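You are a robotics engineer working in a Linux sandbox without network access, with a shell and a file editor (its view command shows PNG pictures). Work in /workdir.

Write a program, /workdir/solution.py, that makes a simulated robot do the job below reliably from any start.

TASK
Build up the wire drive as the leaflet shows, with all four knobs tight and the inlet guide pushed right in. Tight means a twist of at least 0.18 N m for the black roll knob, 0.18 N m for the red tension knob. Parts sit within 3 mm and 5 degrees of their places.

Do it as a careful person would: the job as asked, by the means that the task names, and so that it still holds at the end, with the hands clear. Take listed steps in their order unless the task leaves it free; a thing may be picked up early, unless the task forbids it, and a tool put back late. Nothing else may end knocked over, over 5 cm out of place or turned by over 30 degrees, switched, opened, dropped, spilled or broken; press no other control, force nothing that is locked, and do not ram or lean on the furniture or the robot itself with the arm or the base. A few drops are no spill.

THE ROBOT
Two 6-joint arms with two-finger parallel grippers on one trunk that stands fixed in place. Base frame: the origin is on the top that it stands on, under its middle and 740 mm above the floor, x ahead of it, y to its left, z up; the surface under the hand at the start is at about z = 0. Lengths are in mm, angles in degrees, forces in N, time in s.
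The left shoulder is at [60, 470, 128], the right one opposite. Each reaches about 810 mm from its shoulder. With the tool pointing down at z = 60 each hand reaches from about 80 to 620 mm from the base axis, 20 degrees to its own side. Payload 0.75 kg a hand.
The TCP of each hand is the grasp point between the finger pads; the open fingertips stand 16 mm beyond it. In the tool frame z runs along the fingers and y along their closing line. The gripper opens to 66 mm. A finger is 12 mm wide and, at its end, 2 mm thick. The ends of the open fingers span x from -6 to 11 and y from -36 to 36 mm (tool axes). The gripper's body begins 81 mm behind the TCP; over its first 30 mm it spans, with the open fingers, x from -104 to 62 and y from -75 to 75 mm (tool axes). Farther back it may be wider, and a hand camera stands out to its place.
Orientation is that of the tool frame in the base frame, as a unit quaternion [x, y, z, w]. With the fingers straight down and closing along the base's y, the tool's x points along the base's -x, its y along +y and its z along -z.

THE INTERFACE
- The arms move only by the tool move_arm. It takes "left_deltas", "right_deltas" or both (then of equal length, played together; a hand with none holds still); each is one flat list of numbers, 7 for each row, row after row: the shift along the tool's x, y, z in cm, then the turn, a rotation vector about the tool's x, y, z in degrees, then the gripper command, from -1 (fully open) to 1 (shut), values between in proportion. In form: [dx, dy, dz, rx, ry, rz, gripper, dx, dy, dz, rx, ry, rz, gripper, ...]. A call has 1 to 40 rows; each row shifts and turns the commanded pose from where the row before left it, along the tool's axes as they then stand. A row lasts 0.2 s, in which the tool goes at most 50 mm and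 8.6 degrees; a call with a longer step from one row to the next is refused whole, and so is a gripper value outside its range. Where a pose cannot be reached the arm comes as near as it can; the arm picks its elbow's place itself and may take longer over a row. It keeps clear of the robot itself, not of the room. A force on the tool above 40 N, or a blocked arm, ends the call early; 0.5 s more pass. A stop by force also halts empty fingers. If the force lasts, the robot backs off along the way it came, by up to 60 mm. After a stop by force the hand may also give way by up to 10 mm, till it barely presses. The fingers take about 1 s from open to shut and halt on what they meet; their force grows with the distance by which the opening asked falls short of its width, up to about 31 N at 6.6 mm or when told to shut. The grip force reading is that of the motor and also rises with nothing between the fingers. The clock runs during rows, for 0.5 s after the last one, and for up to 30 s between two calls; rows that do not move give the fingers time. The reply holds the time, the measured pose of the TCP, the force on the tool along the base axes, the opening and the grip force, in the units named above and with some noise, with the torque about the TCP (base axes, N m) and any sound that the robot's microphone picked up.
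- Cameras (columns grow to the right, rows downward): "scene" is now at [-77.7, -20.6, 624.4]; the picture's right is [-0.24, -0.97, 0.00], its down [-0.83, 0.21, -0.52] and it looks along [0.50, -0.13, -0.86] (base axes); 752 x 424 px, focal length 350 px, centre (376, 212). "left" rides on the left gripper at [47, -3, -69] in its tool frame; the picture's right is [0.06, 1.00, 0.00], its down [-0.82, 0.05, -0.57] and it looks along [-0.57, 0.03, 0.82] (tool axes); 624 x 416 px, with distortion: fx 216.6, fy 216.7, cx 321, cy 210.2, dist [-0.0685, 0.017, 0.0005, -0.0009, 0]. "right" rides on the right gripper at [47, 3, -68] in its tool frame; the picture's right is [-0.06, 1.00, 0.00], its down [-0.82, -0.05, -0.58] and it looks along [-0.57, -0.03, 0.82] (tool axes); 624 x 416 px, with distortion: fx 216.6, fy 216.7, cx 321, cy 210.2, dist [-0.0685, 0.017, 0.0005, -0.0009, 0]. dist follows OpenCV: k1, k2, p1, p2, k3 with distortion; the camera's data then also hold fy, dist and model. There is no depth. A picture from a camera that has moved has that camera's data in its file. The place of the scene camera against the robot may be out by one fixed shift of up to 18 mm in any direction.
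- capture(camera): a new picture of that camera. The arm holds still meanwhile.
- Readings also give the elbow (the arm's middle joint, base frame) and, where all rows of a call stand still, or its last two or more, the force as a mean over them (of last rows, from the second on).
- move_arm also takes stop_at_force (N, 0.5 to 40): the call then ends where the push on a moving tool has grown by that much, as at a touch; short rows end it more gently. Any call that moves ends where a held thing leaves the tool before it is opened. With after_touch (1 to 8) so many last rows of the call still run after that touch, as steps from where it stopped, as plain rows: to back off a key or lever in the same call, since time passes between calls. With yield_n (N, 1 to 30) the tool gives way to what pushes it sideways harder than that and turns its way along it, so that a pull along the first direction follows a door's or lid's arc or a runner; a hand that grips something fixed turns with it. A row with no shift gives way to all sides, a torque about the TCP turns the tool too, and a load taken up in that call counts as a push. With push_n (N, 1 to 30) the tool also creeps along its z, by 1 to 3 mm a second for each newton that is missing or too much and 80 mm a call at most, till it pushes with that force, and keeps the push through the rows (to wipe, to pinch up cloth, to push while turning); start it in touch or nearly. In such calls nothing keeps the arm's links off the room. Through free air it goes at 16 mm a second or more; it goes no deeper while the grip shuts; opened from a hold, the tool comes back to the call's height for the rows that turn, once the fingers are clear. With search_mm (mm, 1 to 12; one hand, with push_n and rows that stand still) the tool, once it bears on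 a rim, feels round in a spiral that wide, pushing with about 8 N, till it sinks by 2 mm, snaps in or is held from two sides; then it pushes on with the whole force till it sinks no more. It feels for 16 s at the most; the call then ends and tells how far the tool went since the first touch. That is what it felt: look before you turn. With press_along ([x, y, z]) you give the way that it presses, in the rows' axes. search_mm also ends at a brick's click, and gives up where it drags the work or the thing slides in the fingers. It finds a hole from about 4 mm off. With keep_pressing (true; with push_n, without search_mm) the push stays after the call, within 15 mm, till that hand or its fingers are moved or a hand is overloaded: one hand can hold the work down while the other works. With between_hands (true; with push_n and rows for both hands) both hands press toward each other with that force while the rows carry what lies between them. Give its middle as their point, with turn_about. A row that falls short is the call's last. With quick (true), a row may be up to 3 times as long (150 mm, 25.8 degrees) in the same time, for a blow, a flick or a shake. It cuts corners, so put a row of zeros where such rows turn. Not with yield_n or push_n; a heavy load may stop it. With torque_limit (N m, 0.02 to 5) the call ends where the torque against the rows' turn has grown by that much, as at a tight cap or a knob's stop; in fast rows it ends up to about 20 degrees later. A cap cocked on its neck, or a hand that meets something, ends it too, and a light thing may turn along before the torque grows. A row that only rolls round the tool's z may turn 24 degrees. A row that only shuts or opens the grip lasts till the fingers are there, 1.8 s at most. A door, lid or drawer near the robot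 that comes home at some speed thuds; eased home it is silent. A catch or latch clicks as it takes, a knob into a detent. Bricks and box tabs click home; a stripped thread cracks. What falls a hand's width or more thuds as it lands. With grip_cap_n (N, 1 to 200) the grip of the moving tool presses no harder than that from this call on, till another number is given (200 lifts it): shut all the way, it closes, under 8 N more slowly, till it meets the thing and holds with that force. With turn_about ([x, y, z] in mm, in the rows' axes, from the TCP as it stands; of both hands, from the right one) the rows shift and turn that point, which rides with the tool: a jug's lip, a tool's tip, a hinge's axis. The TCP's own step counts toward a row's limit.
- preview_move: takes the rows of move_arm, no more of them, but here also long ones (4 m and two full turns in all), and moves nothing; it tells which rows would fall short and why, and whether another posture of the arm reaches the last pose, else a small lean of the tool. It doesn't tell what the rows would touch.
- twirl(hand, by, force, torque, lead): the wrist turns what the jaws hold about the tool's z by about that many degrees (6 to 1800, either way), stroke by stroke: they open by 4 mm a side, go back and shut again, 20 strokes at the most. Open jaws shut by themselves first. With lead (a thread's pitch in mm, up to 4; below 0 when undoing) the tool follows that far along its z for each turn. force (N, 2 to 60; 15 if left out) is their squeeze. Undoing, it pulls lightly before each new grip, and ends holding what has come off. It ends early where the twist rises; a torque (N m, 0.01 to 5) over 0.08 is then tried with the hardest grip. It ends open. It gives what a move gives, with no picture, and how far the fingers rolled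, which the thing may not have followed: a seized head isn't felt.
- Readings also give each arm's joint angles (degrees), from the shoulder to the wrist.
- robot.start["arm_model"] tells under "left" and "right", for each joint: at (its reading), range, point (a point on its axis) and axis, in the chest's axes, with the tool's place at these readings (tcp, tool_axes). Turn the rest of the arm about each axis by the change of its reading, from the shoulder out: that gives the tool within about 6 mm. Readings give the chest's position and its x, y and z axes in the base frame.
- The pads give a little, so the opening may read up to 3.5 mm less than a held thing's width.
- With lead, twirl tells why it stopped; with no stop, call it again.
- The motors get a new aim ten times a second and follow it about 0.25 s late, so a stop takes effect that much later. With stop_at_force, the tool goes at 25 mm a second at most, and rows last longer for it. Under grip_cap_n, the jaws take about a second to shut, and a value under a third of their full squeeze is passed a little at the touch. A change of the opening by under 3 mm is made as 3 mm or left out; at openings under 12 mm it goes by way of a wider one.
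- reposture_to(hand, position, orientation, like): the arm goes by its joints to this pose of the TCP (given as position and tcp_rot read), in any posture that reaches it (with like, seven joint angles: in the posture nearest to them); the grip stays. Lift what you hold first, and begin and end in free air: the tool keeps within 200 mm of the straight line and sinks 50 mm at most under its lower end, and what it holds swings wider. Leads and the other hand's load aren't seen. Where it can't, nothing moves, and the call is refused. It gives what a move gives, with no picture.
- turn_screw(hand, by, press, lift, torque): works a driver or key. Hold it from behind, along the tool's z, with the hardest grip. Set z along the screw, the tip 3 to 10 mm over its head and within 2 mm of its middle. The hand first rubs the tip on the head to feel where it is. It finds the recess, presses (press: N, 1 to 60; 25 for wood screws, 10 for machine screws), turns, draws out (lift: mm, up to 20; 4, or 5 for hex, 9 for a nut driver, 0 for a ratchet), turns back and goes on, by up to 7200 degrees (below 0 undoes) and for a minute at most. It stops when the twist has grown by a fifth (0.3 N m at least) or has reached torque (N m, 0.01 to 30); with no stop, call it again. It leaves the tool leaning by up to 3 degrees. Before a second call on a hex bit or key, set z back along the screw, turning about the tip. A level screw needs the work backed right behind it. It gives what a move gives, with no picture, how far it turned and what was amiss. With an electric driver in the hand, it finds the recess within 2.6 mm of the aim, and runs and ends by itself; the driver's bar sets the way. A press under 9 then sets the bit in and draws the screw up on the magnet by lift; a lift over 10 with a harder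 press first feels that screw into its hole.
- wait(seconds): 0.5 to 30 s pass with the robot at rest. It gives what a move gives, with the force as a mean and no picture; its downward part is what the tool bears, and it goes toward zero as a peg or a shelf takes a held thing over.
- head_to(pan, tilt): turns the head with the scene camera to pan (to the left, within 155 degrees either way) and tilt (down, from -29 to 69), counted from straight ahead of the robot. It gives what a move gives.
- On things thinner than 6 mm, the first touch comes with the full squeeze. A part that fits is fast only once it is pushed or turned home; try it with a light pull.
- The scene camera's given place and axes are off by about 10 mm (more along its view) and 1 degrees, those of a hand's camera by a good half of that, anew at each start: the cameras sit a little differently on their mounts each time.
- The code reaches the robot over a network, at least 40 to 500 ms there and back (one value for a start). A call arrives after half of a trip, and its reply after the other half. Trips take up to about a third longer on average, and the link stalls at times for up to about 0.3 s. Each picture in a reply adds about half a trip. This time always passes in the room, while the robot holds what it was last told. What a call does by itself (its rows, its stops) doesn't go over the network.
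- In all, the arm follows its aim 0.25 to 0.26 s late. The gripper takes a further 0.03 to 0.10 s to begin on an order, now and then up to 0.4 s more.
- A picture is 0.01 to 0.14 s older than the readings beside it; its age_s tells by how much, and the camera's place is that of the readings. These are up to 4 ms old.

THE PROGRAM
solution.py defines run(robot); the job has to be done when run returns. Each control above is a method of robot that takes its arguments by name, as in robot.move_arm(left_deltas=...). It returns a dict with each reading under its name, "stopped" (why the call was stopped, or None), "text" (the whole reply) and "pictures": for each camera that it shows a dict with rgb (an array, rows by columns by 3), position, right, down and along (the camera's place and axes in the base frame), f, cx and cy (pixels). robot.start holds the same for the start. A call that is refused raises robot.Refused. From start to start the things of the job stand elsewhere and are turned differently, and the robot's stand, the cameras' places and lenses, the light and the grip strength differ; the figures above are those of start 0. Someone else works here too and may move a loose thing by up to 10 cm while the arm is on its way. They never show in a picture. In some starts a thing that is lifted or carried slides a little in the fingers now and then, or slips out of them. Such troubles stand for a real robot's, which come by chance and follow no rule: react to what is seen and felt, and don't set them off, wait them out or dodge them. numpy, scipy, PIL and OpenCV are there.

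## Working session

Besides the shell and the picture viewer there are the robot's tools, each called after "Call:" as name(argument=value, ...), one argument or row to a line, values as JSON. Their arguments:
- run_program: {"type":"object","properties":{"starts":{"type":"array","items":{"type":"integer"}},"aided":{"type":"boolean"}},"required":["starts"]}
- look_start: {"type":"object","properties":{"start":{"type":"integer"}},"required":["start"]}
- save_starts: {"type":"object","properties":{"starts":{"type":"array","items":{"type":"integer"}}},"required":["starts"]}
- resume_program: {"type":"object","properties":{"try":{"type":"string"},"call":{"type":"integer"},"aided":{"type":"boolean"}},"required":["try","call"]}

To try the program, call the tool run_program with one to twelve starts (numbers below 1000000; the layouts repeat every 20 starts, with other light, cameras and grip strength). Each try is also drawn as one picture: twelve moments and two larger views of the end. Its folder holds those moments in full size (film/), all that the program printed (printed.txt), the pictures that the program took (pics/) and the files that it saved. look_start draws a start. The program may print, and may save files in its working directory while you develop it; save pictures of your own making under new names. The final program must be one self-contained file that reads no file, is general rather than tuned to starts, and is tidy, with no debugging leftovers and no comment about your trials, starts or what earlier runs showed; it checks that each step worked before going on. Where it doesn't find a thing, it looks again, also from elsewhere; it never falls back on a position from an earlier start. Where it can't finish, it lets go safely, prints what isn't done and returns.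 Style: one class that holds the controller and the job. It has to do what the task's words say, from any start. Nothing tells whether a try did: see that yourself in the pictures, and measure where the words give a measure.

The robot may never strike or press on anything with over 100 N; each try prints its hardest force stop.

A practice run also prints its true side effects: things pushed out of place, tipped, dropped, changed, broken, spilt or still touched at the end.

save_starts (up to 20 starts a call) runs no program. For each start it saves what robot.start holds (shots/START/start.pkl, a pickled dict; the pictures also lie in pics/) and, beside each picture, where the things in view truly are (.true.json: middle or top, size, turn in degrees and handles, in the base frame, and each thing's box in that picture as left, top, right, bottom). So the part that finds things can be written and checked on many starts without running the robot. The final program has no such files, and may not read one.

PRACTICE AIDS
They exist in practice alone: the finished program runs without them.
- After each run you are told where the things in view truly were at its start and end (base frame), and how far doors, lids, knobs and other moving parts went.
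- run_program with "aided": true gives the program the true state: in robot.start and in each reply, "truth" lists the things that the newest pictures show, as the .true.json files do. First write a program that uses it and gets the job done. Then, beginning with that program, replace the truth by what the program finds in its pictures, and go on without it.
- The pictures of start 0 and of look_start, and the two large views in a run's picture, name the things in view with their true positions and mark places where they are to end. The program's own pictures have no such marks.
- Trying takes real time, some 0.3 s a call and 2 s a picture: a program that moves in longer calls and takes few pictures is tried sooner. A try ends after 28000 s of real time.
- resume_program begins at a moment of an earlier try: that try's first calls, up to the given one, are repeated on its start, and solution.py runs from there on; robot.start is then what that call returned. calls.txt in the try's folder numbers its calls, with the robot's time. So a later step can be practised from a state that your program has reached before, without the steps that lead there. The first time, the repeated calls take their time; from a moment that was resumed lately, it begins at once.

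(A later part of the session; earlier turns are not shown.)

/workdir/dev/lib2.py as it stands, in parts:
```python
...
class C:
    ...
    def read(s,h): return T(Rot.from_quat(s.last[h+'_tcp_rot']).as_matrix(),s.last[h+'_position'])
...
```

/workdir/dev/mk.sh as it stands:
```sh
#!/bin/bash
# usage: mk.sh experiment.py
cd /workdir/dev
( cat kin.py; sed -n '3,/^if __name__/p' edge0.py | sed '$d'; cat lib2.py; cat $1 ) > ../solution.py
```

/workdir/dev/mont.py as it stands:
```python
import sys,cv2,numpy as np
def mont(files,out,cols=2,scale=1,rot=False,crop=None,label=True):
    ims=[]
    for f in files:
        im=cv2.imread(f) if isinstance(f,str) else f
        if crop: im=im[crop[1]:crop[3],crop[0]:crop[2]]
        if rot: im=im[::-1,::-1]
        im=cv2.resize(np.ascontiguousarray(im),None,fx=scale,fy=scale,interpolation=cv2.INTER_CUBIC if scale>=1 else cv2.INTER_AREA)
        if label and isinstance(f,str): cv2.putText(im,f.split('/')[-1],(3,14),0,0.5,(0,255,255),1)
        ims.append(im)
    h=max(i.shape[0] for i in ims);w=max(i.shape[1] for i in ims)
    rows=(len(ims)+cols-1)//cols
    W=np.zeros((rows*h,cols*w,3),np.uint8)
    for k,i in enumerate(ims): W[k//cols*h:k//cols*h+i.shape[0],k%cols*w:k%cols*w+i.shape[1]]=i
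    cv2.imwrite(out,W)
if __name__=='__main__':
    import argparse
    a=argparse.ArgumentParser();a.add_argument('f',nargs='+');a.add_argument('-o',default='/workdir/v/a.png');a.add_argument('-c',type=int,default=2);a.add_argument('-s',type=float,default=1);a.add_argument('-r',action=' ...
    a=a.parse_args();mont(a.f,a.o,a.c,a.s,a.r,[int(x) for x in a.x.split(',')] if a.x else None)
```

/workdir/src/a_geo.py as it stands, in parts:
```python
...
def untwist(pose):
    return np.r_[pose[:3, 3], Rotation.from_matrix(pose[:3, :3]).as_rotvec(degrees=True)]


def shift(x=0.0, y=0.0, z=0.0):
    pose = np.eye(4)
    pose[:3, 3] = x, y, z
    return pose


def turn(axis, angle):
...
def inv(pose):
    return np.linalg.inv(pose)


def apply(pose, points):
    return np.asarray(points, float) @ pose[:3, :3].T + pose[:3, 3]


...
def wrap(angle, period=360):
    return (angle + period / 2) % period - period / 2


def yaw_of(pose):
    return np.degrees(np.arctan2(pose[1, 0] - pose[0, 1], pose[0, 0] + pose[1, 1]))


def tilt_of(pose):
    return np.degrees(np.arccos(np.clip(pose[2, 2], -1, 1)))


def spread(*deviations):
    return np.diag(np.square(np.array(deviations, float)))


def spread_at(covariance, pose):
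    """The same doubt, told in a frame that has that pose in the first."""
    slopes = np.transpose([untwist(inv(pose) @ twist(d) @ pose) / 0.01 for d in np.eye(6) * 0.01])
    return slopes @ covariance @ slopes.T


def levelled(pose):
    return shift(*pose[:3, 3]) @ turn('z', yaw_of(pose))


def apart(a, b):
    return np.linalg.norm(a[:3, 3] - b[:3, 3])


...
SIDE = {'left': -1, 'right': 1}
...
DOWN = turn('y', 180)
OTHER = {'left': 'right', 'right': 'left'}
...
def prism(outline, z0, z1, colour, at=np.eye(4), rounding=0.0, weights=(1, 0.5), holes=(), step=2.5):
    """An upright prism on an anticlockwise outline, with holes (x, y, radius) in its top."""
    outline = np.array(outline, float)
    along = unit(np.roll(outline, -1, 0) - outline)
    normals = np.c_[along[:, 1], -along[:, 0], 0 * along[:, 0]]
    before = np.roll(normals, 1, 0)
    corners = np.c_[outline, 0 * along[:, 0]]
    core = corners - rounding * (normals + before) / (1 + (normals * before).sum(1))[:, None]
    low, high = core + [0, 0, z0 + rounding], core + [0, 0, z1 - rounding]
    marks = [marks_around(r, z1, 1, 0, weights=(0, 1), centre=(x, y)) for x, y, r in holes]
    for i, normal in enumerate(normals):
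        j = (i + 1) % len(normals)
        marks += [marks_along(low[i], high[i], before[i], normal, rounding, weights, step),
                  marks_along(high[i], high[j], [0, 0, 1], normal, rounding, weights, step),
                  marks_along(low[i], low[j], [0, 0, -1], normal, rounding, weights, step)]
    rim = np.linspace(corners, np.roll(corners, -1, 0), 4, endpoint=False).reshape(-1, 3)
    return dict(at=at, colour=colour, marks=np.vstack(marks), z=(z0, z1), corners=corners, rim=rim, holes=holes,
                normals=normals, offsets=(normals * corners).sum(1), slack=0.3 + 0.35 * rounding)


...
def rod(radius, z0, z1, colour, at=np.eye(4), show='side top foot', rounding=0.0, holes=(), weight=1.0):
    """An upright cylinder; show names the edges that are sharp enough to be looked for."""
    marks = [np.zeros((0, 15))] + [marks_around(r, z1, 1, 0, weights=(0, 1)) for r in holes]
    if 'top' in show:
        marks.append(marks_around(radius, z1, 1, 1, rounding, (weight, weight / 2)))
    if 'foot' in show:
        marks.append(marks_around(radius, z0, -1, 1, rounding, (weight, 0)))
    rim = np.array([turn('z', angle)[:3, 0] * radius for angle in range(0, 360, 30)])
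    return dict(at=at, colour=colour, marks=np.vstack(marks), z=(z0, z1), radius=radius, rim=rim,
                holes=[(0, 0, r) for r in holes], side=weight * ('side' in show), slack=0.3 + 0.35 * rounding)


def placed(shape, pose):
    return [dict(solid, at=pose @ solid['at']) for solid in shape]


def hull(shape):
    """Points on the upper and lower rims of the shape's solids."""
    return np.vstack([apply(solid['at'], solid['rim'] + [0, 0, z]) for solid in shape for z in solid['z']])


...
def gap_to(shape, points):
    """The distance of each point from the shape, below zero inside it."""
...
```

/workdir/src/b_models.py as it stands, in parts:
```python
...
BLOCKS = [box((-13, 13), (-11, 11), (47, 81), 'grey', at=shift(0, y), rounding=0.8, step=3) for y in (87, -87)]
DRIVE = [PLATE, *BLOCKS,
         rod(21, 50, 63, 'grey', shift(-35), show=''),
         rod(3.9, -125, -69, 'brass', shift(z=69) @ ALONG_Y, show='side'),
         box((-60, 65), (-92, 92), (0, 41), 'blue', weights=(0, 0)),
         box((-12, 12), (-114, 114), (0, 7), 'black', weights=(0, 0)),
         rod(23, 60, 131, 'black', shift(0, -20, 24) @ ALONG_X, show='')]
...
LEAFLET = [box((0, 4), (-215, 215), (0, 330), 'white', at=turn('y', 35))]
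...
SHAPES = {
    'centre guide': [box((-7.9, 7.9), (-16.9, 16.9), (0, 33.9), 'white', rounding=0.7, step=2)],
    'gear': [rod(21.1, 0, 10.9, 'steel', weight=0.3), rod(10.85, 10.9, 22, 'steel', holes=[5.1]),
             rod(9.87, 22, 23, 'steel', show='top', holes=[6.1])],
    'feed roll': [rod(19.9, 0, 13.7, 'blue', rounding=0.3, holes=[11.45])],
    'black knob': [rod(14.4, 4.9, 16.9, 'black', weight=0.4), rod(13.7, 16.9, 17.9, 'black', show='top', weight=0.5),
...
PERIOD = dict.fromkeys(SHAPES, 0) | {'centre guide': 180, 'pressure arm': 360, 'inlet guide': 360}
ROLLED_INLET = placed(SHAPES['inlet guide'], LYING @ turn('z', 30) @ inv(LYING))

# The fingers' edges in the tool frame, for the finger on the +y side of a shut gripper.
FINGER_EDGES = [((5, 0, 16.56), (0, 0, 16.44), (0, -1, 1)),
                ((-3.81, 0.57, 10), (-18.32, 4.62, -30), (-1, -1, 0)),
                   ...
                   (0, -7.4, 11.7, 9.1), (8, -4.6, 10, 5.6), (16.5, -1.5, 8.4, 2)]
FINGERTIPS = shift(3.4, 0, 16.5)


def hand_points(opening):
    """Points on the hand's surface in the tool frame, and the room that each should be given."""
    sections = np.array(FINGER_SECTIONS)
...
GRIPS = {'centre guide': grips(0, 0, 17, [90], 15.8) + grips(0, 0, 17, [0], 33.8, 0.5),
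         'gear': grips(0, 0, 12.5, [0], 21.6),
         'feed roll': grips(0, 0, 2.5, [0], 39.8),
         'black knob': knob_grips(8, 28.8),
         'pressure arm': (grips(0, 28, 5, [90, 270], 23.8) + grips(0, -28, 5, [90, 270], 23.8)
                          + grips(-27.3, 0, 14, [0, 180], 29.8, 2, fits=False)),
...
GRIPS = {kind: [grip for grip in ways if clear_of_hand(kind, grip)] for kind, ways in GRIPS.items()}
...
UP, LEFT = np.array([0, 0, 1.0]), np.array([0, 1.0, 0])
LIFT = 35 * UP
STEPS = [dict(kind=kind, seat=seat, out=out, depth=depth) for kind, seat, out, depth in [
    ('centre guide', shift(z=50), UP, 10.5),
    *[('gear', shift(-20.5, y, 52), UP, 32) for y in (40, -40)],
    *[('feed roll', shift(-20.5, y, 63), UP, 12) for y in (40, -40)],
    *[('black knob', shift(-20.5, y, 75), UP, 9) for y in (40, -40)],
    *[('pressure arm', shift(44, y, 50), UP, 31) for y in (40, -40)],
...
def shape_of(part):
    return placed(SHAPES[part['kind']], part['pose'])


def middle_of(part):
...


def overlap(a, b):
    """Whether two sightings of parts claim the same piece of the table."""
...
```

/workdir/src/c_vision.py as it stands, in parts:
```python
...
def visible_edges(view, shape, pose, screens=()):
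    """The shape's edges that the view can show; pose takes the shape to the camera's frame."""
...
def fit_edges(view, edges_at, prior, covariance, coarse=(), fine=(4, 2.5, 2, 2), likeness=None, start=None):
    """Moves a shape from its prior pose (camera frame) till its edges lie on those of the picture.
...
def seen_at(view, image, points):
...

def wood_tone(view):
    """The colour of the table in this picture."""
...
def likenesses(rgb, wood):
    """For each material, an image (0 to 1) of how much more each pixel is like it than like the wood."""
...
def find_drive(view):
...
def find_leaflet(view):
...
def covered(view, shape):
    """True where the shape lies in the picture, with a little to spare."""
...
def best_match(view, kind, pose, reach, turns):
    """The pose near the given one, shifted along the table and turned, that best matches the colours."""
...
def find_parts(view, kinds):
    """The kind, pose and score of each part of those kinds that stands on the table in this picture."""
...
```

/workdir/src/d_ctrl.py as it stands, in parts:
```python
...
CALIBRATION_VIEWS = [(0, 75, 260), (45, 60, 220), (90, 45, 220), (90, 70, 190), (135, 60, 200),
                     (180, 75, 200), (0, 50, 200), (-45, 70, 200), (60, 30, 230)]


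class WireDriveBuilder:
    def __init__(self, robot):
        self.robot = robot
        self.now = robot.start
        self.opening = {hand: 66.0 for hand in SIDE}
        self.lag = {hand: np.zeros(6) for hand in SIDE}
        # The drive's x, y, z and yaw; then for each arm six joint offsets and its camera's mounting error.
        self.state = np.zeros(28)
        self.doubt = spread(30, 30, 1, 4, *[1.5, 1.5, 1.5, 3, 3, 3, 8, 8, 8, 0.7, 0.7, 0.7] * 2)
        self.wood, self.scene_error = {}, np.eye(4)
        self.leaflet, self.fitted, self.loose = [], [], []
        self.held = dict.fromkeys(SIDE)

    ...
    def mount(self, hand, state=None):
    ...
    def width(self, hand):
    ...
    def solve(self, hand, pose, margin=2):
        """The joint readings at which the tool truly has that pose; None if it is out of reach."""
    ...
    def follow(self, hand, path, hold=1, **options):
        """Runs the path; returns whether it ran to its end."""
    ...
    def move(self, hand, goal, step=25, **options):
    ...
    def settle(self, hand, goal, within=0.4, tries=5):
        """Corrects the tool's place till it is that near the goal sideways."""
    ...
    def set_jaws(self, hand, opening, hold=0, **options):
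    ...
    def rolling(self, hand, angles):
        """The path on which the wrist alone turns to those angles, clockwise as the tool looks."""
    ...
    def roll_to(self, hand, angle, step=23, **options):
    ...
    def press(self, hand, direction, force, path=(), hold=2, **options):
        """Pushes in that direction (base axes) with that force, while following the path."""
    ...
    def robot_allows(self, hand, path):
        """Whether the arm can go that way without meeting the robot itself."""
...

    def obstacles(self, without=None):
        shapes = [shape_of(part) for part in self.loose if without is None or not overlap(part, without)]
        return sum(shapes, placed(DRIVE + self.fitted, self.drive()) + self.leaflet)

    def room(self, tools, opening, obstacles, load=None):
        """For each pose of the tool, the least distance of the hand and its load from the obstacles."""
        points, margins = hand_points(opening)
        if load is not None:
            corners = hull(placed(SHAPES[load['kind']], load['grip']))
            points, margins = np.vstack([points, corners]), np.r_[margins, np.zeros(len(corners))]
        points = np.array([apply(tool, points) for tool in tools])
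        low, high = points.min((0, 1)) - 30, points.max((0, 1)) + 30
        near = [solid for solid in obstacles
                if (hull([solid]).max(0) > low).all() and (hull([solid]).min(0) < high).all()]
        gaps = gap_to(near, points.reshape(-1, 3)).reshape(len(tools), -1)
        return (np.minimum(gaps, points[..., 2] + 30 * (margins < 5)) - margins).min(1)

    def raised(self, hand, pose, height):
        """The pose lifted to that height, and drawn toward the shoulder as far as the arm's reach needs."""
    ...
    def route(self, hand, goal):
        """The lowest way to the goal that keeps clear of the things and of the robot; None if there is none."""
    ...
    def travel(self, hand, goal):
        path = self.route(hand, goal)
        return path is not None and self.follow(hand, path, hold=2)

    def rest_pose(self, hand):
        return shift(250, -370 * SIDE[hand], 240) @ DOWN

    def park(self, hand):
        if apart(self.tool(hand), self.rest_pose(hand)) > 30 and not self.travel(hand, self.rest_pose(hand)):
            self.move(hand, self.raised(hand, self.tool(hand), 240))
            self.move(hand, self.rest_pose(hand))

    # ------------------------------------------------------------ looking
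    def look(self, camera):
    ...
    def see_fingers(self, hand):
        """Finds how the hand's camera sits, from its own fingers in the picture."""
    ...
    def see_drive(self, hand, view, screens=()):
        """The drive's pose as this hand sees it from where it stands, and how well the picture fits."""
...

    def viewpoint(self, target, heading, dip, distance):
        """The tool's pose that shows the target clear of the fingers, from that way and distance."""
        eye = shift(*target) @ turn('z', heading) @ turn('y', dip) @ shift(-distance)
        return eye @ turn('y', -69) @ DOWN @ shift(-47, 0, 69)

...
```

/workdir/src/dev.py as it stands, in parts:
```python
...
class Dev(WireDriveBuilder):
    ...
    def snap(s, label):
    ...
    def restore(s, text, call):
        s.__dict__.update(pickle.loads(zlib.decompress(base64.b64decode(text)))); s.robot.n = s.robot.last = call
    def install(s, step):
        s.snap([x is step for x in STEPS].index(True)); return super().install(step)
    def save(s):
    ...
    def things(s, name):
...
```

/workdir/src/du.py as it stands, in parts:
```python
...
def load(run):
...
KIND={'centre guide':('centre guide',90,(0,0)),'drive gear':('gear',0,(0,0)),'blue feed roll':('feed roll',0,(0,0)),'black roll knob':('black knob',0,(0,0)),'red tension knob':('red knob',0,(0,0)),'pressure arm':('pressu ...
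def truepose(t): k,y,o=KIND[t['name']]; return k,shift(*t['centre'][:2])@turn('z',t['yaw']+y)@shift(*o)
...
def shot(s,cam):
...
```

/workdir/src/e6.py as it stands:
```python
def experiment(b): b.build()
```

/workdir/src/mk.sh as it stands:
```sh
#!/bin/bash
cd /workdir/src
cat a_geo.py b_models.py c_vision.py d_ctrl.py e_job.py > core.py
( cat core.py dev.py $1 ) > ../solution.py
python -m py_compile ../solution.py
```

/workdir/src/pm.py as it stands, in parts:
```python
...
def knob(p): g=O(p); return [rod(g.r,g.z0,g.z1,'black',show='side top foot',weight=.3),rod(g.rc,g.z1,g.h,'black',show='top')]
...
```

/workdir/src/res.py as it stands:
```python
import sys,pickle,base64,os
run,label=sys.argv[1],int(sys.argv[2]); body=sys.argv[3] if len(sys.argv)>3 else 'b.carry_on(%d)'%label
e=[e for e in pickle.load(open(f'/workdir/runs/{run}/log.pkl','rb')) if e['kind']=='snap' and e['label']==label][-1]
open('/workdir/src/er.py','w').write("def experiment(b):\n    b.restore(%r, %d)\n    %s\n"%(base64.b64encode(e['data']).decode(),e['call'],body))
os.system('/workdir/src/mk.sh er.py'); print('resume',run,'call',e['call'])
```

```bash
cd /workdir/src && cat > e_job.py <<'EOF'
    def begin(self):
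        """Finds the drive, the leaflet and the parts, and learns how the arms truly stand."""
        for hand in SIDE:
            self.move(hand, self.rest_pose(hand))
        for pan, tilt in HEAD_POSES:
            self.now = self.robot.head_to(pan=pan, tilt=tilt)
            view = self.look('scene')
            drive, score = find_drive(view)
            self.note('drive %.2f' % score, 'leaflet %.2f' % find_leaflet(view)[1])
            if score > 0.25:
                break
        else:
            raise RuntimeError('the drive is not in sight')
        self.state[:4] = *drive[:3, 3], yaw_of(drive)
        self.leaflet = placed(LEAFLET, find_leaflet(view)[0])
        for hand in SIDE:
            self.calibrate(hand)
            self.park(hand)
        self.scene_error = shift(*(self.drive()[:2, 3] - drive[:2, 3] - [3, 0]))
        self.leaflet = placed(self.leaflet, self.scene_error)
        self.survey()

    # ------------------------------------------------------------ the loose parts

    def notice(self, view):
        """Brings the list of loose parts up to date with this picture."""
        built = placed(DRIVE + self.fitted, self.drive())
        view['clear'] = view['free'] & ~covered(view, built + self.leaflet)
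        eye, parts = view['pose'][:3, 3], []
        for kind, pose, score in find_parts(view, SHAPES):
            part = dict(kind=kind, pose=pose, score=score)
            if middle_of(part)[0, 0] < 570 and gap_to(built, middle_of(part))[0] > 5:
                parts.append(part)
        for part in self.loose:
            shown = seen_at(view, view['clear'], hull(shape_of(part))).mean()
            if shown < 0.9 or np.linalg.norm(middle_of(part) - eye) > 1.8 * eye[2]:
                parts.append(part)
        self.loose = []
        for part in sorted(parts, key=lambda p: -p['score'] - 0.2 * (p['kind'] == 'pressure arm')):
            if not any(overlap(part, other) for other in self.loose):
                self.loose.append(part)

    def forget(self, part):
        self.loose = [other for other in self.loose if not overlap(part, other)]

    def missing(self):
        """The kinds of which fewer parts are known than are still needed."""
        needed, known = [step['kind'] for step in self.steps], [part['kind'] for part in self.loose]
        return {kind for kind in needed if known.count(kind) < needed.count(kind)}

    def survey(self, thorough=False):
        """Looks the table over with the head, and then with the hands for as long as parts are missing."""
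        for hand in SIDE:
            self.park(hand)
        self.notice(self.look('scene'))
        self.note('survey', self.missing(), [(p['kind'][:7], *p['pose'][:2, 3].round(), round(p['score'], 2)) for p in self.loose])
        for hand in SIDE:
            for x, y, heading in SURVEY_VIEWS:
                if (thorough or self.missing()) and self.visit(hand, [x, -y * SIDE[hand], 0], heading, 60, 300):
                    self.notice(self.look(hand))
                    self.note('survey', hand, x, y, self.missing(), len(self.loose))
            self.park(hand)

    def see_shape(self, view, kind, pose, doubt, screens=(), reach=5):
        """Fits a part's edges in the picture; returns its pose and the share of them that was found."""
        def fit(shape):
            return fit_edges(view, lambda at: visible_edges(view, shape, at, hidden),
                             inv(view['pose']) @ pose, doubt, (), (reach, 3, 2, 2))
        hidden = placed(screens, inv(pose))
        shapes = [SHAPES[kind]] + [ROLLED_INLET] * (kind == 'inlet guide')
        found, _, share = max(map(fit, shapes), key=lambda result: result[2])
        return view['pose'] @ found, share

    def see_loose(self, hand, part):
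        """Looks at a part from nearby; returns it as now seen, or None if it is not there."""
        view, kind = self.look(hand), part['kind']
        self.notice(view)
        near = [other for other in self.loose if other['kind'] == kind and apart(other['pose'], part['pose']) < 25]
        part = near[0] if near else part
        pose, score = best_match(view, kind, part['pose'], 6, (0, -10, 10) if PERIOD[kind] else (0,))
        pose, share = self.see_shape(view, kind, pose, spread(2, 2, 1, 0.5, 0.5, 6 if PERIOD[kind] else 0.01),
                                     placed(DRIVE, self.drive()))
        self.note('loose', kind, 'score %.2f share %.2f' % (score, share), pose[:3, 3], round(yaw_of(pose)))
        self.loose = [other for other in self.loose if other is not part]
        if score < 0.4 or share < 0.35:
            return None
        part = dict(kind=kind, pose=levelled(pose), score=score)
        self.forget(part)
        self.loose.append(part)
        return part

    def holds(self, hand):
        return self.held[hand] is not None and -5 < self.width(hand) - self.held[hand]['width'] < 3

    def see_held(self, hand, view):
        """Finds how the held part sits in the fingers; returns whether the picture shows it."""
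        if not self.holds(hand):
            raise RuntimeError('the part is not in the fingers')
        part, tool = self.held[hand], view['pose'] @ inv(self.mount(hand))
        kind = part['kind']
        doubt = spread_at(spread(2, 0.5, 1.5, 1, 0.7 if 'knob' in kind else 3, 1.5), part['grip'])
        pose, share = self.see_shape(view, kind, tool @ part['grip'], doubt)
        if share < 0.8 * CLEARNESS[kind]:
            fits = [self.see_shape(view, kind, tool @ slide @ part['grip'], doubt) for slide in SLIDES]
            pose, share = max([(pose, share)] + [fit for fit in fits if fit[1] > share + 0.12], key=lambda fit: fit[1])
        self.note('held', kind, 'share %.2f' % share, untwist(inv(tool) @ pose @ inv(part['grip'])), 'w', self.width(hand))
        if share < 0.6 * CLEARNESS[kind]:
            return False
        part['grip'] = inv(tool) @ pose
        return True

    def see_seated(self, hand, step):
        """Where the step's part is seen on its seat, and how far it is from home; None if it is not there."""
        view = self.look(hand)
        drive, _ = self.see_drive(hand, view, placed(SHAPES[step['kind']], self.drive() @ step['seat']))
        doubt = spread(*(0.3 + 2 * step['out']), 0.3, 0.3, 0.3)
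        fits = [self.see_shape(view, step['kind'], drive @ shift(*step['out'] * gap) @ step['seat'], doubt,
                               placed(self.fitted + BLOCKS, drive), 4) for gap in np.arange(0, step['depth'], 3.5)]
        pose, share = max(fits, key=lambda fit: fit[1])
        gap = (inv(drive @ step['seat']) @ pose)[:3, 3] @ step['out']
        self.note('seated %.1f share %.2f' % (gap, share))
        return (pose, gap) if share > 0.42 else None

    # ------------------------------------------------------------ choosing how to hold a part

    def strain(self, hand, tool):
        """A cost for a pose of the tool that grows near the ends of the arm's range."""
        q = self.solve(hand, tool, 3)
        if q is None:
            return np.inf
        return (max(0, 55 - q[2]) / 15 + max(0, abs(q[5]) - 120) / 30
                + max(0, q[2] - 140) / 4 + max(0, q[0] - 73) / 2)

    def stances(self, hand, kind, grip, pose, way, obstacles):
        """The tool's poses with their costs, cheapest first, in which it can hold a part there and leave that way."""
        tools = [pose @ turn('z', angle) @ inv(grip['pose']) for angle in range(0, 360, PERIOD[kind] or 15)]
        costs = np.array([self.strain(hand, tool) + self.strain(hand, shift(*way) @ tool) for tool in tools]) / 2
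        tools, costs = [tool for tool, cost in zip(tools, costs) if cost < np.inf], costs[costs < np.inf]
        if not tools:
            return []
        room = np.minimum(*[self.room([shift(*way * share) @ tool for tool in tools], grip['width'] + 9, obstacles)
                            for share in (0, 0.5)])
        costs = costs + np.clip(6 - room, 0, None) / 2
        return sorted([(c, tool) for c, r, tool in zip(costs, room, tools) if r > -0.5], key=lambda s: s[0])

    def options(self, kind, pose, way, obstacles, among=None):
        """The stances of each hand and grip (by its number) that can hold a part there."""
        among = [(hand, n) for hand in SIDE for n in range(len(GRIPS[kind]))] if among is None else among
        found = {(hand, n): self.stances(hand, kind, GRIPS[kind][n], pose, way, obstacles) for hand, n in among}
        return {key: stances for key, stances in found.items() if stances}

    def seat_options(self, step):
        among = [(hand, n) for hand in SIDE for n, grip in enumerate(GRIPS[step['kind']]) if grip['fits']]
        return self.options(step['kind'], self.drive() @ step['seat'], step['out'] * (step['depth'] + 8),
                            self.obstacles(), among)

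    def take_options(self, part):
        return self.options(part['kind'], part['pose'], LIFT, self.obstacles(part))

    @staticmethod
    def pairings(part, takes, puts, cost=0.0):
        """A plan for each hand and grip that can both take the part and put it."""
        ways, cost = GRIPS[part['kind']], cost + 10 * max(0, 0.6 - part['score'])
        return [dict(part=part, hand=hand, grip=ways[n], takes=takes[hand, n], puts=puts[hand, n],
                     cost=cost + ways[n]['cost'] + takes[hand, n][0][0] + puts[hand, n][0][0])
                for hand, n in takes if (hand, n) in puts]

    @staticmethod
    def free_spots(kind, obstacles, near):
        """Poses on the table, the nearest first, at which a part would stand well clear of other things."""
        corners = hull(SHAPES[kind])
        places = np.mgrid[140:480:20, -340:341:20, 10:11].reshape(3, -1).T
        places = places[gap_to(obstacles, places) > np.linalg.norm(np.ptp(corners, axis=0)[:2]) / 2 + 30]
        spots = []
        for place in places[np.argsort(np.linalg.norm(places - near, axis=1))]:
            if all(np.linalg.norm(place - other) > 40 for other in spots):
                spots.append(place)
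        return [shift(x, y) @ turn('z', angle) @ shift(*-corners.mean(0)[:2])
                for x, y, _ in spots for angle in range(0, PERIOD[kind] or 1, 45)]

    def detours(self, part, seats, avoid=()):
        """Plans that set the part down at a free place from which it can be brought to its seat."""
        takes, obstacles, plans = self.take_options(part), self.obstacles(part), []
        for spot in self.free_spots(part['kind'], [*obstacles, *avoid], [220, 0, 0]) if takes else ():
            onward = self.pairings(part, self.options(part['kind'], spot, LIFT, obstacles, seats), seats)
            if onward:
                puts = self.options(part['kind'], spot, LIFT, obstacles, takes)
                plans += self.pairings(part, takes, puts, 5 + min(plan['cost'] for plan in onward))
            if len(plans) > 60:
                break
        return [dict(plan, staging=True) for plan in plans]

    def clearings(self, part):
        """Plans that move a neighbour out of the way of a part."""
        plans, hemmed = [], len(self.take_options(part))
        for other in self.loose:
            steps = [step for step in self.steps if step['kind'] == other['kind']]
            if other is not part and steps and apart(other['pose'], part['pose']) < 150:
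                gain = len(self.options(part['kind'], part['pose'], LIFT, self.obstacles(part, other))) - hemmed
                cost = apart(other['pose'], part['pose']) / 20 + 10 * (gain == 0)
                detours = self.detours(other, self.seat_options(steps[0]), [rod(110, 0, 20, 'wood', part['pose'])])
                plans += [dict(plan, cost=plan['cost'] + cost) for plan in detours]
        return plans

    def allowed(self, hand, stances):
        """The first of the stances that the arm can take without meeting the robot itself."""
        self.park(OTHER[hand])
        for _, tool in stances[:6]:
            path = self.path(hand, self.raised(hand, tool, 150), 120)
            if self.robot_allows(hand, path + self.path(hand, tool, 60, path[-1])):
                return tool
        return None

    def first_allowed(self, plans):
        for plan in sorted(plans, key=lambda plan: plan['cost'])[:10]:
            plan['take'] = self.allowed(plan['hand'], plan['takes'])
            plan['put'] = None if plan['take'] is None else self.allowed(plan['hand'], plan['puts'])
            if plan['put'] is not None:
                return plan
        return None

    def choose(self, step):
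        """The best plan that brings a part to the step's seat, or helps toward that; None if there is none."""
        seats, parts = self.seat_options(step), [part for part in self.loose if part['kind'] == step['kind']][:3]
        direct = [plan for part in parts for plan in self.pairings(part, self.take_options(part), seats)]
        return (self.first_allowed([plan for plan in direct if plan['cost'] < 8])
                or self.first_allowed(direct + [plan for part in parts for plan in self.detours(part, seats)])
                or self.first_allowed([plan for part in parts for plan in self.clearings(part)]))

    # ------------------------------------------------------------ taking and setting down

    def grasp(self, hand, kind, grip, tool):
        """Lowers the open fingers round a part and shuts them on it."""
        if self.tool(hand)[2, 3] > tool[2, 3] + 12:
            self.set_jaws(hand, grip['width'] + 13)
            self.settle(hand, shift(*LIFT * 0.8) @ tool, 1.5, 2)
            if not self.move(hand, shift(z=4) @ tool, 8, stop_at_force=20):
                raise RuntimeError('the fingers met something on their way down')
        self.settle(hand, tool, 0.9, 7)
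        self.note('at grasp', untwist(inv(tool) @ self.tool(hand)))
        self.set_jaws(hand, 0, hold=2)
        seen = inv(self.tool(hand)) @ tool @ grip['pose']
        self.held[hand] = dict(kind=kind, width=grip['width'], meant=grip['pose'], on_seat=False,
                               grip=shift(y=(grip['pose'] - seen)[1, 3]) @ seen)
        if not self.holds(hand):
            raise RuntimeError('the fingers did not get hold of the part')

    def take(self, plan):
        """Picks the part up; returns False if it no longer lies as the plan has it."""
        hand, grip = plan['hand'], plan['grip']
        self.set_jaws(hand, grip['width'] + 26)
        self.travel(hand, shift(*LIFT) @ plan['take'])
        part = self.see_loose(hand, plan['part'])
        if part is None:
            if self.missing():
                self.survey()
            return False
        stances = self.stances(hand, part['kind'], grip, part['pose'], LIFT, self.obstacles(part))
        tools = [tool for _, tool in stances if apart(tool, plan['take']) < 20
                 and np.linalg.norm(untwist(inv(tool) @ plan['take'])[3:]) < (15 if PERIOD[part['kind']] else 8)]
        if not tools:
            return False
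        self.grasp(hand, part['kind'], grip, tools[0])
        self.forget(part)
        self.move(hand, shift(*LIFT) @ tools[0], 8, hold=2)
        self.check_grip(hand, self.look(hand))
        return True

    def check_grip(self, hand, view):
        """Makes sure that the held part is seen, and has not slid too far in the fingers to be fitted."""
        if not self.see_held(hand, view):
            raise RuntimeError('it does not show how the part sits in the fingers')
        part = self.held[hand]
        slid = inv(part['meant']) @ part['grip']
        aside, askew = (3, 5) if 'knob' in part['kind'] else (12, 16)
        if np.hypot(*slid[:2, 3]) > aside or tilt_of(slid) > askew:
            raise RuntimeError('the part sits badly in the fingers')

    def rise(self, hand):
        self.move(hand, self.raised(hand, self.tool(hand), self.tool(hand)[2, 3] + LIFT[2]), 8, hold=2)

    def let_go(self, hand):
        """Opens the fingers a little and lifts them clear."""
        self.set_jaws(hand, self.width(hand) + 10, hold=2)
        self.held[hand] = None
        self.rise(hand)

    def set_down(self, hand, tool):
        """Puts the held part on the table, with the tool in that pose."""
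        self.travel(hand, shift(*LIFT) @ tool)
        part = self.held[hand]
        self.see_held(hand, self.look(hand))
        lowest = hull(placed(SHAPES[part['kind']], tool @ part['grip']))[:, 2].min()
        self.move(hand, shift(z=max(0, -lowest) + 5) @ tool, 8)
        self.press(hand, -UP, 1, hold=5)
        place = levelled(self.tool(hand) @ part['grip'])
        self.note('set down', untwist(self.tool(hand) @ part['grip']), self.now[hand + '_wrist_force'])
        place[2, 3] = 0
        self.let_go(hand)
        self.loose.append(dict(kind=part['kind'], pose=place, score=0.9))
        self.see_loose(hand, self.loose[-1])

    def put_aside(self, hand):
        """Sets the held part down at the nearest free place."""
        part, obstacles = self.held[hand], self.obstacles()
        grip = dict(pose=part['meant'], width=part['width'])
        for spot in self.free_spots(part['kind'], obstacles, self.tool(hand)[:3, 3]):
            stances = self.stances(hand, part['kind'], grip, spot, LIFT, obstacles)
            tool = self.allowed(hand, [stance for stance in stances if stance[0] < 1.5])
            if tool is not None:
                return self.set_down(hand, tool)
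        raise RuntimeError('there is no place to set the part down')

    def empty_hands(self):
        """Leaves both hands empty and clear of the things; returns whether a part has been lost."""
        lost = False
        for hand in SIDE:
            if self.holds(hand) and self.held[hand]['on_seat']:
                self.let_go(hand)
            elif self.holds(hand):
                self.put_aside(hand)
            elif self.held[hand] is not None:
                self.held[hand], lost = None, True
                self.rise(hand)
        return lost

    # ------------------------------------------------------------ fitting

    def aim(self, hand, step):
        """Looks at the held part and the drive; returns the part's seat, turned as the part is held."""
        view, part = self.look(hand), self.held[hand]
        self.check_grip(hand, view)
        drive, _ = self.see_drive(hand, view, placed(SHAPES[part['kind']], self.tool(hand) @ part['grip']))
        seat = drive @ step['seat']
        angle, period = yaw_of(inv(seat) @ self.tool(hand) @ part['grip']), PERIOD[part['kind']]
        return seat @ turn('z', angle - (wrap(angle, period) if period else 0))

    def lead(self, hand, step, seat, gap, pace=6, **options):
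        """Brings the held part to that distance from its seat."""
        self.move(hand, shift(*step['out'] * gap) @ seat @ inv(self.held[hand]['grip']), pace, **options)

    def offset(self, hand, step, seat):
        """How far the held part still is from its seat, and how far its leading end lies to the side."""
        end = [0, -28.8, 8] if step['kind'] == 'inlet guide' else [0, 0, 0]
        miss = apply(self.tool(hand) @ self.held[hand]['grip'], end) - apply(seat, end)
        return miss @ step['out'], np.linalg.norm(np.cross(miss, step['out']))

    def line_up(self, hand, step, seat):
        """Brings the part to the mouth of its seat, always from one side, so that friction plays no tricks."""
        for attempt in range(8):
            for gap in (9, 5, 1.5)[attempt == 0:]:
                self.lead(hand, step, seat, step['depth'] + gap)
            self.note('lined', untwist(inv(seat) @ self.tool(hand) @ self.held[hand]['grip']), '%.1f' % self.offset(hand, step, seat)[1])
            if self.offset(hand, step, seat)[1] < 0.8 + 0.1 * attempt:
                break

    def ease(self, hand, step):
        """Takes the push off a part."""
        self.press(hand, -step['out'], 1, hold=5, yield_n=1)

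    def hover(self, plan, step):
        """Brings the hand to where it has the seat before it, well clear of the drive."""
        tool = shift(*step['out'] * (step['depth'] + 8)) @ plan['put']
        self.travel(plan['hand'], self.raised(plan['hand'], tool, tool[2, 3] + 12))

    def start_thread(self, hand, step):
        """Gives a knob its first turn; returns whether it then holds against a light pull."""
        self.press(hand, -UP, 3, self.rolling(hand, np.linspace(self.roll(hand), STROKE[1], 16)[1:]))
        before = self.tool(hand)
        self.press(hand, UP, 1, hold=3)
        self.note('pulled %.1f' % (self.tool(hand) - before)[2, 3], self.now[hand + '_wrist_force'])
        return self.holds(hand) and apart(before, self.tool(hand)) < 5

    def enter(self, plan, step):
        """Starts the held part on its seat."""
        hand = plan['hand']
        for attempt in range(5):
            self.hover(plan, step)
            self.lead(hand, step, self.aim(hand, step), step['depth'] + 8)
            seat = plan['seat'] = self.aim(hand, step)
            self.line_up(hand, step, seat)
            if step['out'] is LEFT:
                self.lead(hand, step, seat, step['depth'] - 7, 2, stop_at_force=15)
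            self.press(hand, -step['out'], 8, search_mm=3 if attempt < 2 else 6)
            self.see_held(hand, self.look(hand))
            self.note('pressed', untwist(inv(seat) @ self.tool(hand) @ self.held[hand]['grip']), self.now[hand + '_wrist_force'])
            gap = self.offset(hand, step, seat)[0]
            if self.start_thread(hand, step) if 'knob' in step['kind'] else gap < step['depth'] - 4:
                self.held[hand]['on_seat'] = True
                return
            if gap + 5 > self.offset(hand, step, seat)[0]:
                self.ease(hand, step)
                self.lead(hand, step, seat, step['depth'] + 10)
        raise RuntimeError('the part does not go onto its seat')

    def regrip(self, plan, step):
        """Takes hold of a part that stands on its seat; returns how far it is from home."""
        hand, seen = plan['hand'], self.see_seated(plan['hand'], step)
        if seen is None:
            raise RuntimeError('the part is not on its seat')
        place = plan['put'] @ plan['grip']['pose']
        self.grasp(hand, step['kind'], plan['grip'], shift(*(seen[0] - place)[:3, 3]) @ plan['put'])
        self.held[hand]['on_seat'] = True
        plan['seat'] = shift(*(seen[0] - place)[:3, 3] - seen[1] * step['out']) @ place
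        return seen[1]

    def work_home(self, plan, step):
        """Pushes a started part home; a round one is turned to and fro, and the inlet guide pushed firmly."""
        hand = plan['hand']
        if not self.holds(hand):
            self.regrip(plan, step)
        seat, firm = plan['seat'], step['out'] is LEFT
        turns = np.array([5, 10, 15, 10, 5, 0, -5, -10, -15, -10, -5, 0]) * (not PERIOD[step['kind']])
        for force in (14, 20) if firm else (5, 8, 10):
            gap = self.offset(hand, step, seat)[0]
            if gap < 1.5 and not firm:
                break
            if gap > 3 and tilt_of(inv(seat) @ self.tool(hand) @ self.held[hand]['grip']) > 2 and not firm:
                self.lead(hand, step, seat, gap, 2, stop_at_force=20)
            self.press(hand, -step['out'], force, self.rolling(hand, self.roll(hand) + turns))
            self.see_held(hand, self.look(hand))
            self.note('worked', force, untwist(inv(seat) @ self.tool(hand) @ self.held[hand]['grip']), self.now[hand + '_wrist_force'])
        self.ease(hand, step)

    def tighten(self, hand):
        """Turns a knob on in small steps; returns whether the twist has risen well over what is asked."""
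        peak = 0.0
        for _ in range(14):
            if peak > 2 * TIGHT or self.roll(hand) > STROKE[1]:
                break
            self.roll_to(hand, self.roll(hand) + 4, 2, hold=2)
            peak = max(peak, -np.dot(self.now[hand + '_moment'], self.tool(hand)[:3, 2]))
            self.note('  twist %.2f' % -np.dot(self.now[hand + '_moment'], self.tool(hand)[:3, 2]), 'roll %.0f' % self.roll(hand))
        return peak > TIGHT + WRIST_FRICTION and self.holds(hand)

    def screw_home(self, plan, step):
        """Turns a started knob down, stroke by stroke, till it is tight."""
        hand = plan['hand']
        if self.holds(hand):
            self.ease(hand, step)
        for _ in range(12):
            self.set_jaws(hand, plan['grip']['width'] + 11, hold=1)
            self.held[hand] = None
            self.roll_to(hand, STROKE[0])
            gap = self.regrip(plan, step)
            free = self.roll_to(hand, STROKE[1], 23 if gap > 2.2 else 14, torque_limit=0.12)
            self.note('stroke', 'roll %.0f' % self.roll(hand), self.now[hand + '_wrist_force'], self.width(hand), self.now[hand + '_grasp_force'])
            if not self.holds(hand):
                raise RuntimeError('the fingers came off the knob')
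            if not free and gap < 3 and self.tighten(hand):
                return
        raise RuntimeError('the knob does not get tight')

    # ------------------------------------------------------------ the job

    def fetch(self, step):
        """Gets the step's part into a hand that can fit it; returns the plan."""
        surveys = 0
        for _ in range(10):
            plan = self.choose(step)
            if plan is None and surveys < 2:
                self.note('no plan')
                self.survey(thorough=surveys > 0)
                surveys += 1
                continue
            if plan is None:
                break
            self.note('plan', plan['hand'], plan['part']['kind'], 'cost %.1f' % plan['cost'], 'STAGE' if plan.get('staging') else 'fit', 'tilt %.0f' % tilt_of(plan['take'] @ DOWN), plan['take'][:3, 3], plan['put'][:3, 3])
            if not self.take(plan):
                continue
            if plan.get('staging'):
                self.set_down(plan['hand'], plan['put'])
                continue
            if 'knob' in step['kind']:
                roll = SIDE[plan['hand']] * self.solve(plan['hand'], plan['put'], -5)[5]
                plan['put'] = plan['put'] @ turn('z', STROKE[0] - roll)
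            return plan
        raise RuntimeError('no part can be found and reached')

    def is_started(self, plan, step):
        """Looks whether a part has got onto the step's seat."""
        self.park(OTHER[plan['hand']])
        self.travel(plan['hand'], self.raised(plan['hand'], plan['put'], plan['put'][2, 3] + step['depth'] + 25))
        self.set_jaws(plan['hand'], plan['grip']['width'] + 26)
        return self.see_seated(plan['hand'], step) is not None

    def install(self, step):
        """Fits the step's part and sees that it is home, trying anew after each setback."""
        plan = None
        for _ in range(8):
            try:
                lost = self.empty_hands()
                if plan is None or not self.is_started(plan, step):
                    if lost or plan and self.missing():
                        self.survey()
                    plan = None
                    plan = self.fetch(step)
                    self.enter(plan, step)
                (self.screw_home if 'knob' in step['kind'] else self.work_home)(plan, step)
                self.let_go(plan['hand'])
                seen = self.see_seated(plan['hand'], step)
                if seen is not None and seen[1] < 2.8:
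                    return
                print('%s: not yet home' % step['kind'])
            except (RuntimeError, self.robot.Refused) as setback:
                print('%s: %s' % (step['kind'], setback))
                self.note('SETBACK')
        raise RuntimeError('the %s could not be fitted' % step['kind'])

    def build(self):
        try:
            self.begin()
            self.carry_on()
        except (RuntimeError, self.robot.Refused) as setback:
            print('Stopped: %s.' % setback)
        self.withdraw()

    def carry_on(self):
        while self.steps:
            step = self.steps[0]
            self.note('== STEP', step['kind'], step['seat'][:3, 3], 't=%.0f' % self.now['time_s'])
            self.install(step)
            self.fitted += placed(SHAPES[step['kind']], step['seat'])
            self.steps.pop(0)

    def withdraw(self):
        """Lets go of what is held, takes the hands away and tells how the job stands."""
        for action in (self.empty_hands, lambda: self.park('left'), lambda: self.park('right')):
            try:
                action()
            except (RuntimeError, self.robot.Refused) as setback:
                print('While withdrawing: %s.' % setback)
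        print('Not fitted: %s.' % ', '.join(step['kind'] for step in self.steps) if self.steps else 'The drive is built.')

    def note(self, *words):
        print('  ', *words)



EOF
python - <<'EOF'
s=open('/workdir/src/d_ctrl.py').read()
s=s.replace('''                     (180, 75, 200), (0, 50, 200), (-45, 70, 200), (60, 30, 230)]
''','''                     (180, 75, 200), (0, 50, 200), (-45, 70, 200), (60, 30, 230)]
SURVEY_VIEWS = [(400, 330, 0), (430, 120, 40), (430, 0, 110), (220, 60, 70), (130, 200, 130)]
HEAD_POSES = [(0, 60), (20, 55), (-20, 55), (0, 69)]
STROKE = (-160, 165)  # The wrist's angles at the two ends of a turn of a knob.
TIGHT, WRIST_FRICTION = 0.18, 0.12  # N m
''')
s=s.replace("        self.leaflet, self.fitted, self.loose = [], [], []\n","        self.steps, self.leaflet, self.fitted, self.loose = list(STEPS), [], [], []\n")
s=s.replace('''    def obstacles(self, without=None):
        shapes = [shape_of(part) for part in self.loose if without is None or not overlap(part, without)]
''','''    def obstacles(self, *without):
        shapes = [shape_of(part) for part in self.loose if not any(part is other for other in without)]
''')
s=s.replace('''        near = [solid for solid in obstacles
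                if (hull([solid]).max(0) > low).all() and (hull([solid]).min(0) < high).all()]
''','''        near = [solid for solid in obstacles
                if np.linalg.norm(np.clip(solid['at'][:3, 3], low, high) - solid['at'][:3, 3]) < solid['size']]
''')
s=s.replace('''        path = self.route(hand, goal)
        return path is not None and self.follow(hand, path, hold=2)
''','''        path = self.route(hand, goal)
        if path is None:
            raise RuntimeError('the %s hand has no clear way' % hand)
        if not self.follow(hand, path, hold=2):
            raise RuntimeError(self.now['stopped'])
''')
s=s.replace('''        if apart(self.tool(hand), self.rest_pose(hand)) > 30 and not self.travel(hand, self.rest_pose(hand)):
            self.move(hand, self.raised(hand, self.tool(hand), 240))
            self.move(hand, self.rest_pose(hand))
''','''        if apart(self.tool(hand), self.rest_pose(hand)) > 30:
            path = self.route(hand, self.rest_pose(hand))
            if path is None or not self.follow(hand, path):
                self.move(hand, self.raised(hand, self.tool(hand), 240))
                self.move(hand, self.rest_pose(hand))
''')
s=s[:s.index("    def viewpoint(")]+'''    def visit(self, hand, target, heading, dip, distance):
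        """Brings the hand's camera to see the target from that way and distance; returns whether it could."""
        eye = shift(*target) @ turn('z', heading * SIDE[hand]) @ turn('y', dip) @ shift(-distance)
        goal = eye @ turn('y', -69) @ DOWN @ shift(-47, 0, 69)
        if goal[2, 3] < 125 or self.solve(hand, goal, 4) is None or self.room([goal], 66, self.obstacles())[0] < 20:
            return False
        path = self.route(hand, goal)
        return path is not None and self.follow(hand, path, hold=2)

    def calibrate(self, hand):
        """Learns the errors of an arm and its camera by looking at the drive from many sides."""
        known = self.state, self.doubt
        for first in (0, 3, 6):
            self.state, self.doubt = known
            for opening in (30, 66):
                self.set_jaws(hand, opening, hold=2)
                self.see_fingers(hand)
            shares = []
            for heading, dip, distance in np.roll(CALIBRATION_VIEWS, -first, 0):
                if any(self.visit(hand, apply(self.drive(), [0, -0.7 * nearer * SIDE[hand], 55]),
                                  heading, dip, distance + 0.4 * nearer) for nearer in (0, 30, 60, 100)):
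                    shares.append(self.see_drive(hand, self.look(hand))[1])
            self.note('calibrated', hand, np.array(shares))
            if np.sum(np.array(shares) > 0.6) >= max(4, 0.6 * len(shares)):
                return
        raise RuntimeError('the %s hand does not get a clear sight of the drive' % hand)

'''
open('/workdir/src/d_ctrl.py','w').write(s)
s=open('/workdir/src/a_geo.py').read()
s=s.replace('''normals=normals, offsets=(normals * corners).sum(1), slack=0.3 + 0.35 * rounding)''','''normals=normals, offsets=(normals * corners).sum(1), slack=0.3 + 0.35 * rounding,
                size=np.hypot(np.hypot(*outline.T).max(), max(-z0, z1)))''')
s=s.replace('''side=weight * ('side' in show), slack=0.3 + 0.35 * rounding)''','''side=weight * ('side' in show), slack=0.3 + 0.35 * rounding,
                size=np.hypot(radius, max(-z0, z1)))''')
open('/workdir/src/a_geo.py','w').write(s)
s=open('/workdir/src/b_models.py').read()
s=s.replace('''
# The fingers' edges in''','''# The share of a held part's edges that a picture shows when nothing is amiss.
CLEARNESS = {'centre guide': 0.9, 'gear': 0.68, 'feed roll': 0.87, 'black knob': 0.62, 'pressure arm': 0.85,
             'red knob': 0.75, 'inlet guide': 0.8}

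# The fingers' edges in''')
s=s.replace('''FINGERTIPS = shift(3.4, 0, 16.5)
''','''FINGERTIPS = shift(3.4, 0, 16.5)
# Ways in which a part may have slid between the fingers.
SLIDES = [shift(x, 0, z) @ FINGERTIPS @ turn('y', pitch) @ inv(FINGERTIPS)
          for x in (0, -4, 4) for z in (0, -4, 4) for pitch in (0, -7, 7, -14, 14)]
''')
open('/workdir/src/b_models.py','w').write(s)
EOF
cat > lay.py <<'EOF'
from du import *
import time
class R: start={}
class B(WireDriveBuilder):
    def allowed(s,h,st): return st[0][1] if st else None
def layout(s):
    b=B(R); v,_=shot(s,'scene'); v['like']=likenesses(v['rgb'],wood_tone(v)); D=find_drive(v)[0]; b.state[:4]=D[0,3]+2,D[1,3],0,0; b.leaflet=placed(LEAFLET,find_leaflet(v)[0]); b.sc=find_drive(v)[1],find_leaflet(v)[1]
    for c in ('scene','left','right'):
        for k in (s,s+20,s+40):
            for t in json.load(open(f'/workdir/shots/{k}/pics/000_{c}.true.json'))['things']:
                if t['name'] in KIND:
                    p=dict(kind=truepose(t)[0],pose=truepose(t)[1],score=.8)
                    if not any(overlap(p,o) for o in b.loose): b.loose.append(p)
    return b
if __name__=='__main__':
  for s in ([int(x) for x in sys.argv[1:]] or range(20)):
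    b=layout(s); out=[]; t0=time.time(); n=len(b.loose)
    for st in STEPS:
        o=''
        for k in range(5):
            p=b.choose(st)
            if p is None: o+='NONE'; break
            o+=('['+p['part']['kind']+']' if p['part']['kind']!=st['kind'] else '')+'%s%.0f'%(p['hand'][0],p['cost'])+('/%.0f'%tilt_of(p['take']@DOWN) if tilt_of(p['take']@DOWN)>20 else '')+('*' if p['grip']['width'] in (29.8,46.8) else ''); b.forget(p['part'])
            if not p.get('staging'): break
            o+='>'; b.loose.append(dict(p['part'],pose=p['put']@p['grip']['pose']))
        out.append(o); b.fitted+=placed(SHAPES[st['kind']],st['seat']); b.steps.pop(0)
    print(s,b.state[:2].round(),np.round(b.sc,2),n,' '.join(out),'%.0fs'%(time.time()-t0),[(p['kind'],p['pose'][:2,3].round()) for p in b.loose],flush=True)
EOF
(python lay.py 0 1 2 3 4 5 6 7 8 9 > /tmp/l1 2>&1 & python lay.py 10 11 12 13 14 15 16 17 18 19 > /tmp/l2 2>&1; wait); cat /tmp/l1 /tmp/l2
```

```text
0 [ 290. -100.] [0.77 0.76] 12 r2 l0 l4/24 r1 r1 r0 r0 r2 r2 r0 r1 l1/24 2s []
1 [340.   0.] [0.77 0.77] 12 l1 l0 l0 l1 r1 r2 r0 r3 r3 r5>l0 r0 l1 5s []
2 [ 340. -100.] [0.73 0.78] 12 r0 l1 r2 r1 l6>r1 r0 r0 r3 r9*>r2 r1 r2 l1/24 5s []
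3 [290. -50.] [0.73 0.81] 12 l1 l0 l1 l1 r1 r0 r2 r2 r2 r1 r1 l3 3s []
4 [ 340. -100.] [0.73 0.82] 12 l3/24 r0 r2 l1 l6>r1 r0 r0 r2 r3 r6>r0 r6>r0 l1/24 9s []
5 [340.   0.] [0.77 0.7 ] 12 l1 l0 r0 l1 l1 r2 r3 r3 r3 r5>l0 r1 l1/24 6s []
6 [240. -50.] [0.74 0.74] 12 l11/41>r1 l0 l10/40>l1 r1 l1 r0 r0 r2 r3 r0 r7/24>r0 l3 8s []
7 [ 340. -100.] [0.77 0.75] 12 r2/24 l1 l5>r0 r1 r3/24 r0 r0 r2 r8>r2 r0 r7>r0 l1 6s []
8 [340.   0.] [0.74 0.64] 12 l1 l0 l1 l1 l1 r2 r0 r4 r3 r5>l0 r1 l1 6s []
9 [342.  50.] [0.75 0.6 ] 12 l0 l0 l2 l1 l1 r5>l0 r0 r5/24 r5 r5>l0 r1 l1 8s []
10 [290.  50.] [0.79 0.8 ] 12 l1 l0 l0 l1 l3 l6>l0 r0 r5 r12*>r3 l7/24>l0 r0 l2 10s []
11 [340.   0.] [0.77 0.81] 12 l1 l0 r0 l1 l1 r2 r0 r3 r10>r3 r5>l0 r0 l1 6s []
12 [340.   0.] [0.78 0.83] 12 l3/24 l0 l0 l1 r1 r2 r0 r3 r3 r5>l0 r1 l1 6s []
13 [290. -50.] [0.78 0.78] 12 l1 l0 r0 l1 l3/24 r0 r0 r2 r3 r2 r6>r0 l1/24 5s []
14 [340.   0.] [0.74 0.77] 12 l4/24 l0 l0 l1 l1 r2 r0 r3 r8>r3 r5>l0 r0 l1 7s []
15 [340.   0.] [0.78 0.83] 12 l1 l0 l0 l1 r1 r2 r0 r3 r3 r5>l0 r0 l3 6s []
16 [340.   0.] [0.77 0.75] 12 l1 l0 l0 l1 l3/24 r2 r0 r3 r3 r5>l0 r0 l3 5s []
17 [ 340. -100.] [0.75 0.64] 12 r2 l1 r1/24 r1 l6>r1 r0 r1 r2 r5 r0 r2 l1/24 3s []
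18 [ 340. -100.] [0.77 0.75] 12 r1 r1 l6>r0 r1 l6>r1 r0 r0 r2 r2 r0 r0 l1 5s []
19 [ 290. -100.] [0.76 0.81] 12 r2 r0 r2/24 l1 r1 r0 r0 r2 r4 r1 r5>r0 l3/24 4s []
```

```bash
cd /workdir/src && python - <<'EOF'
s=open('e_job.py').read()
s=s.replace('''                raise RuntimeError('the fingers met something on their way down')
''','''                self.rise(hand)
                raise RuntimeError('the fingers met something on their way down')
''')
s=s.replace('''            self.press(hand, -step['out'], force, self.rolling(hand, self.roll(hand) + turns))
''','''            grip = self.held[hand]['grip']
            path = [self.solve(hand, self.tool(hand) @ grip @ turn('z', angle) @ inv(grip), 0) for angle in turns]
            self.press(hand, -step['out'], force, [q for q in path if q is not None])
''')
s=s.replace("np.array([5, 10, 15, 10, 5, 0, -5, -10, -15, -10, -5, 0]) * (not PERIOD[step['kind']])","np.array([4, 8, 12, 8, 4, 0, -4, -8, -12, -8, -4, 0]) * (not PERIOD[step['kind']])")
open('e_job.py','w').write(s)
s=open('dev.py').read()
s=s.replace("s.robot.n = s.robot.last = call","s.robot.n = s.robot.last = call; s.steps = STEPS[12 - len(s.steps):]")
s=s.replace("s.snap([x is step for x in STEPS].index(True))","s.snap(12 - len(s.steps))")
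open('dev.py','w').write(s)
s=open('res.py').read()
s=s.replace("'b.carry_on(%d)'%label","'b.carry_on(); b.withdraw()'")
open('res.py','w').write(s)
EOF
./mk.sh e6.py; python -m pyflakes core.py 2>&1 | head; awk 'length>120' core.py | grep -v self.note
```

```text
python3.13: No module named pyflakes
# The leaflet's steps: the part, its seat on the drive, the way out of the seat, and how far along it the part comes free.
        print('Not fitted: %s.' % ', '.join(step['kind'] for step in self.steps) if self.steps else 'The drive is built.')
```

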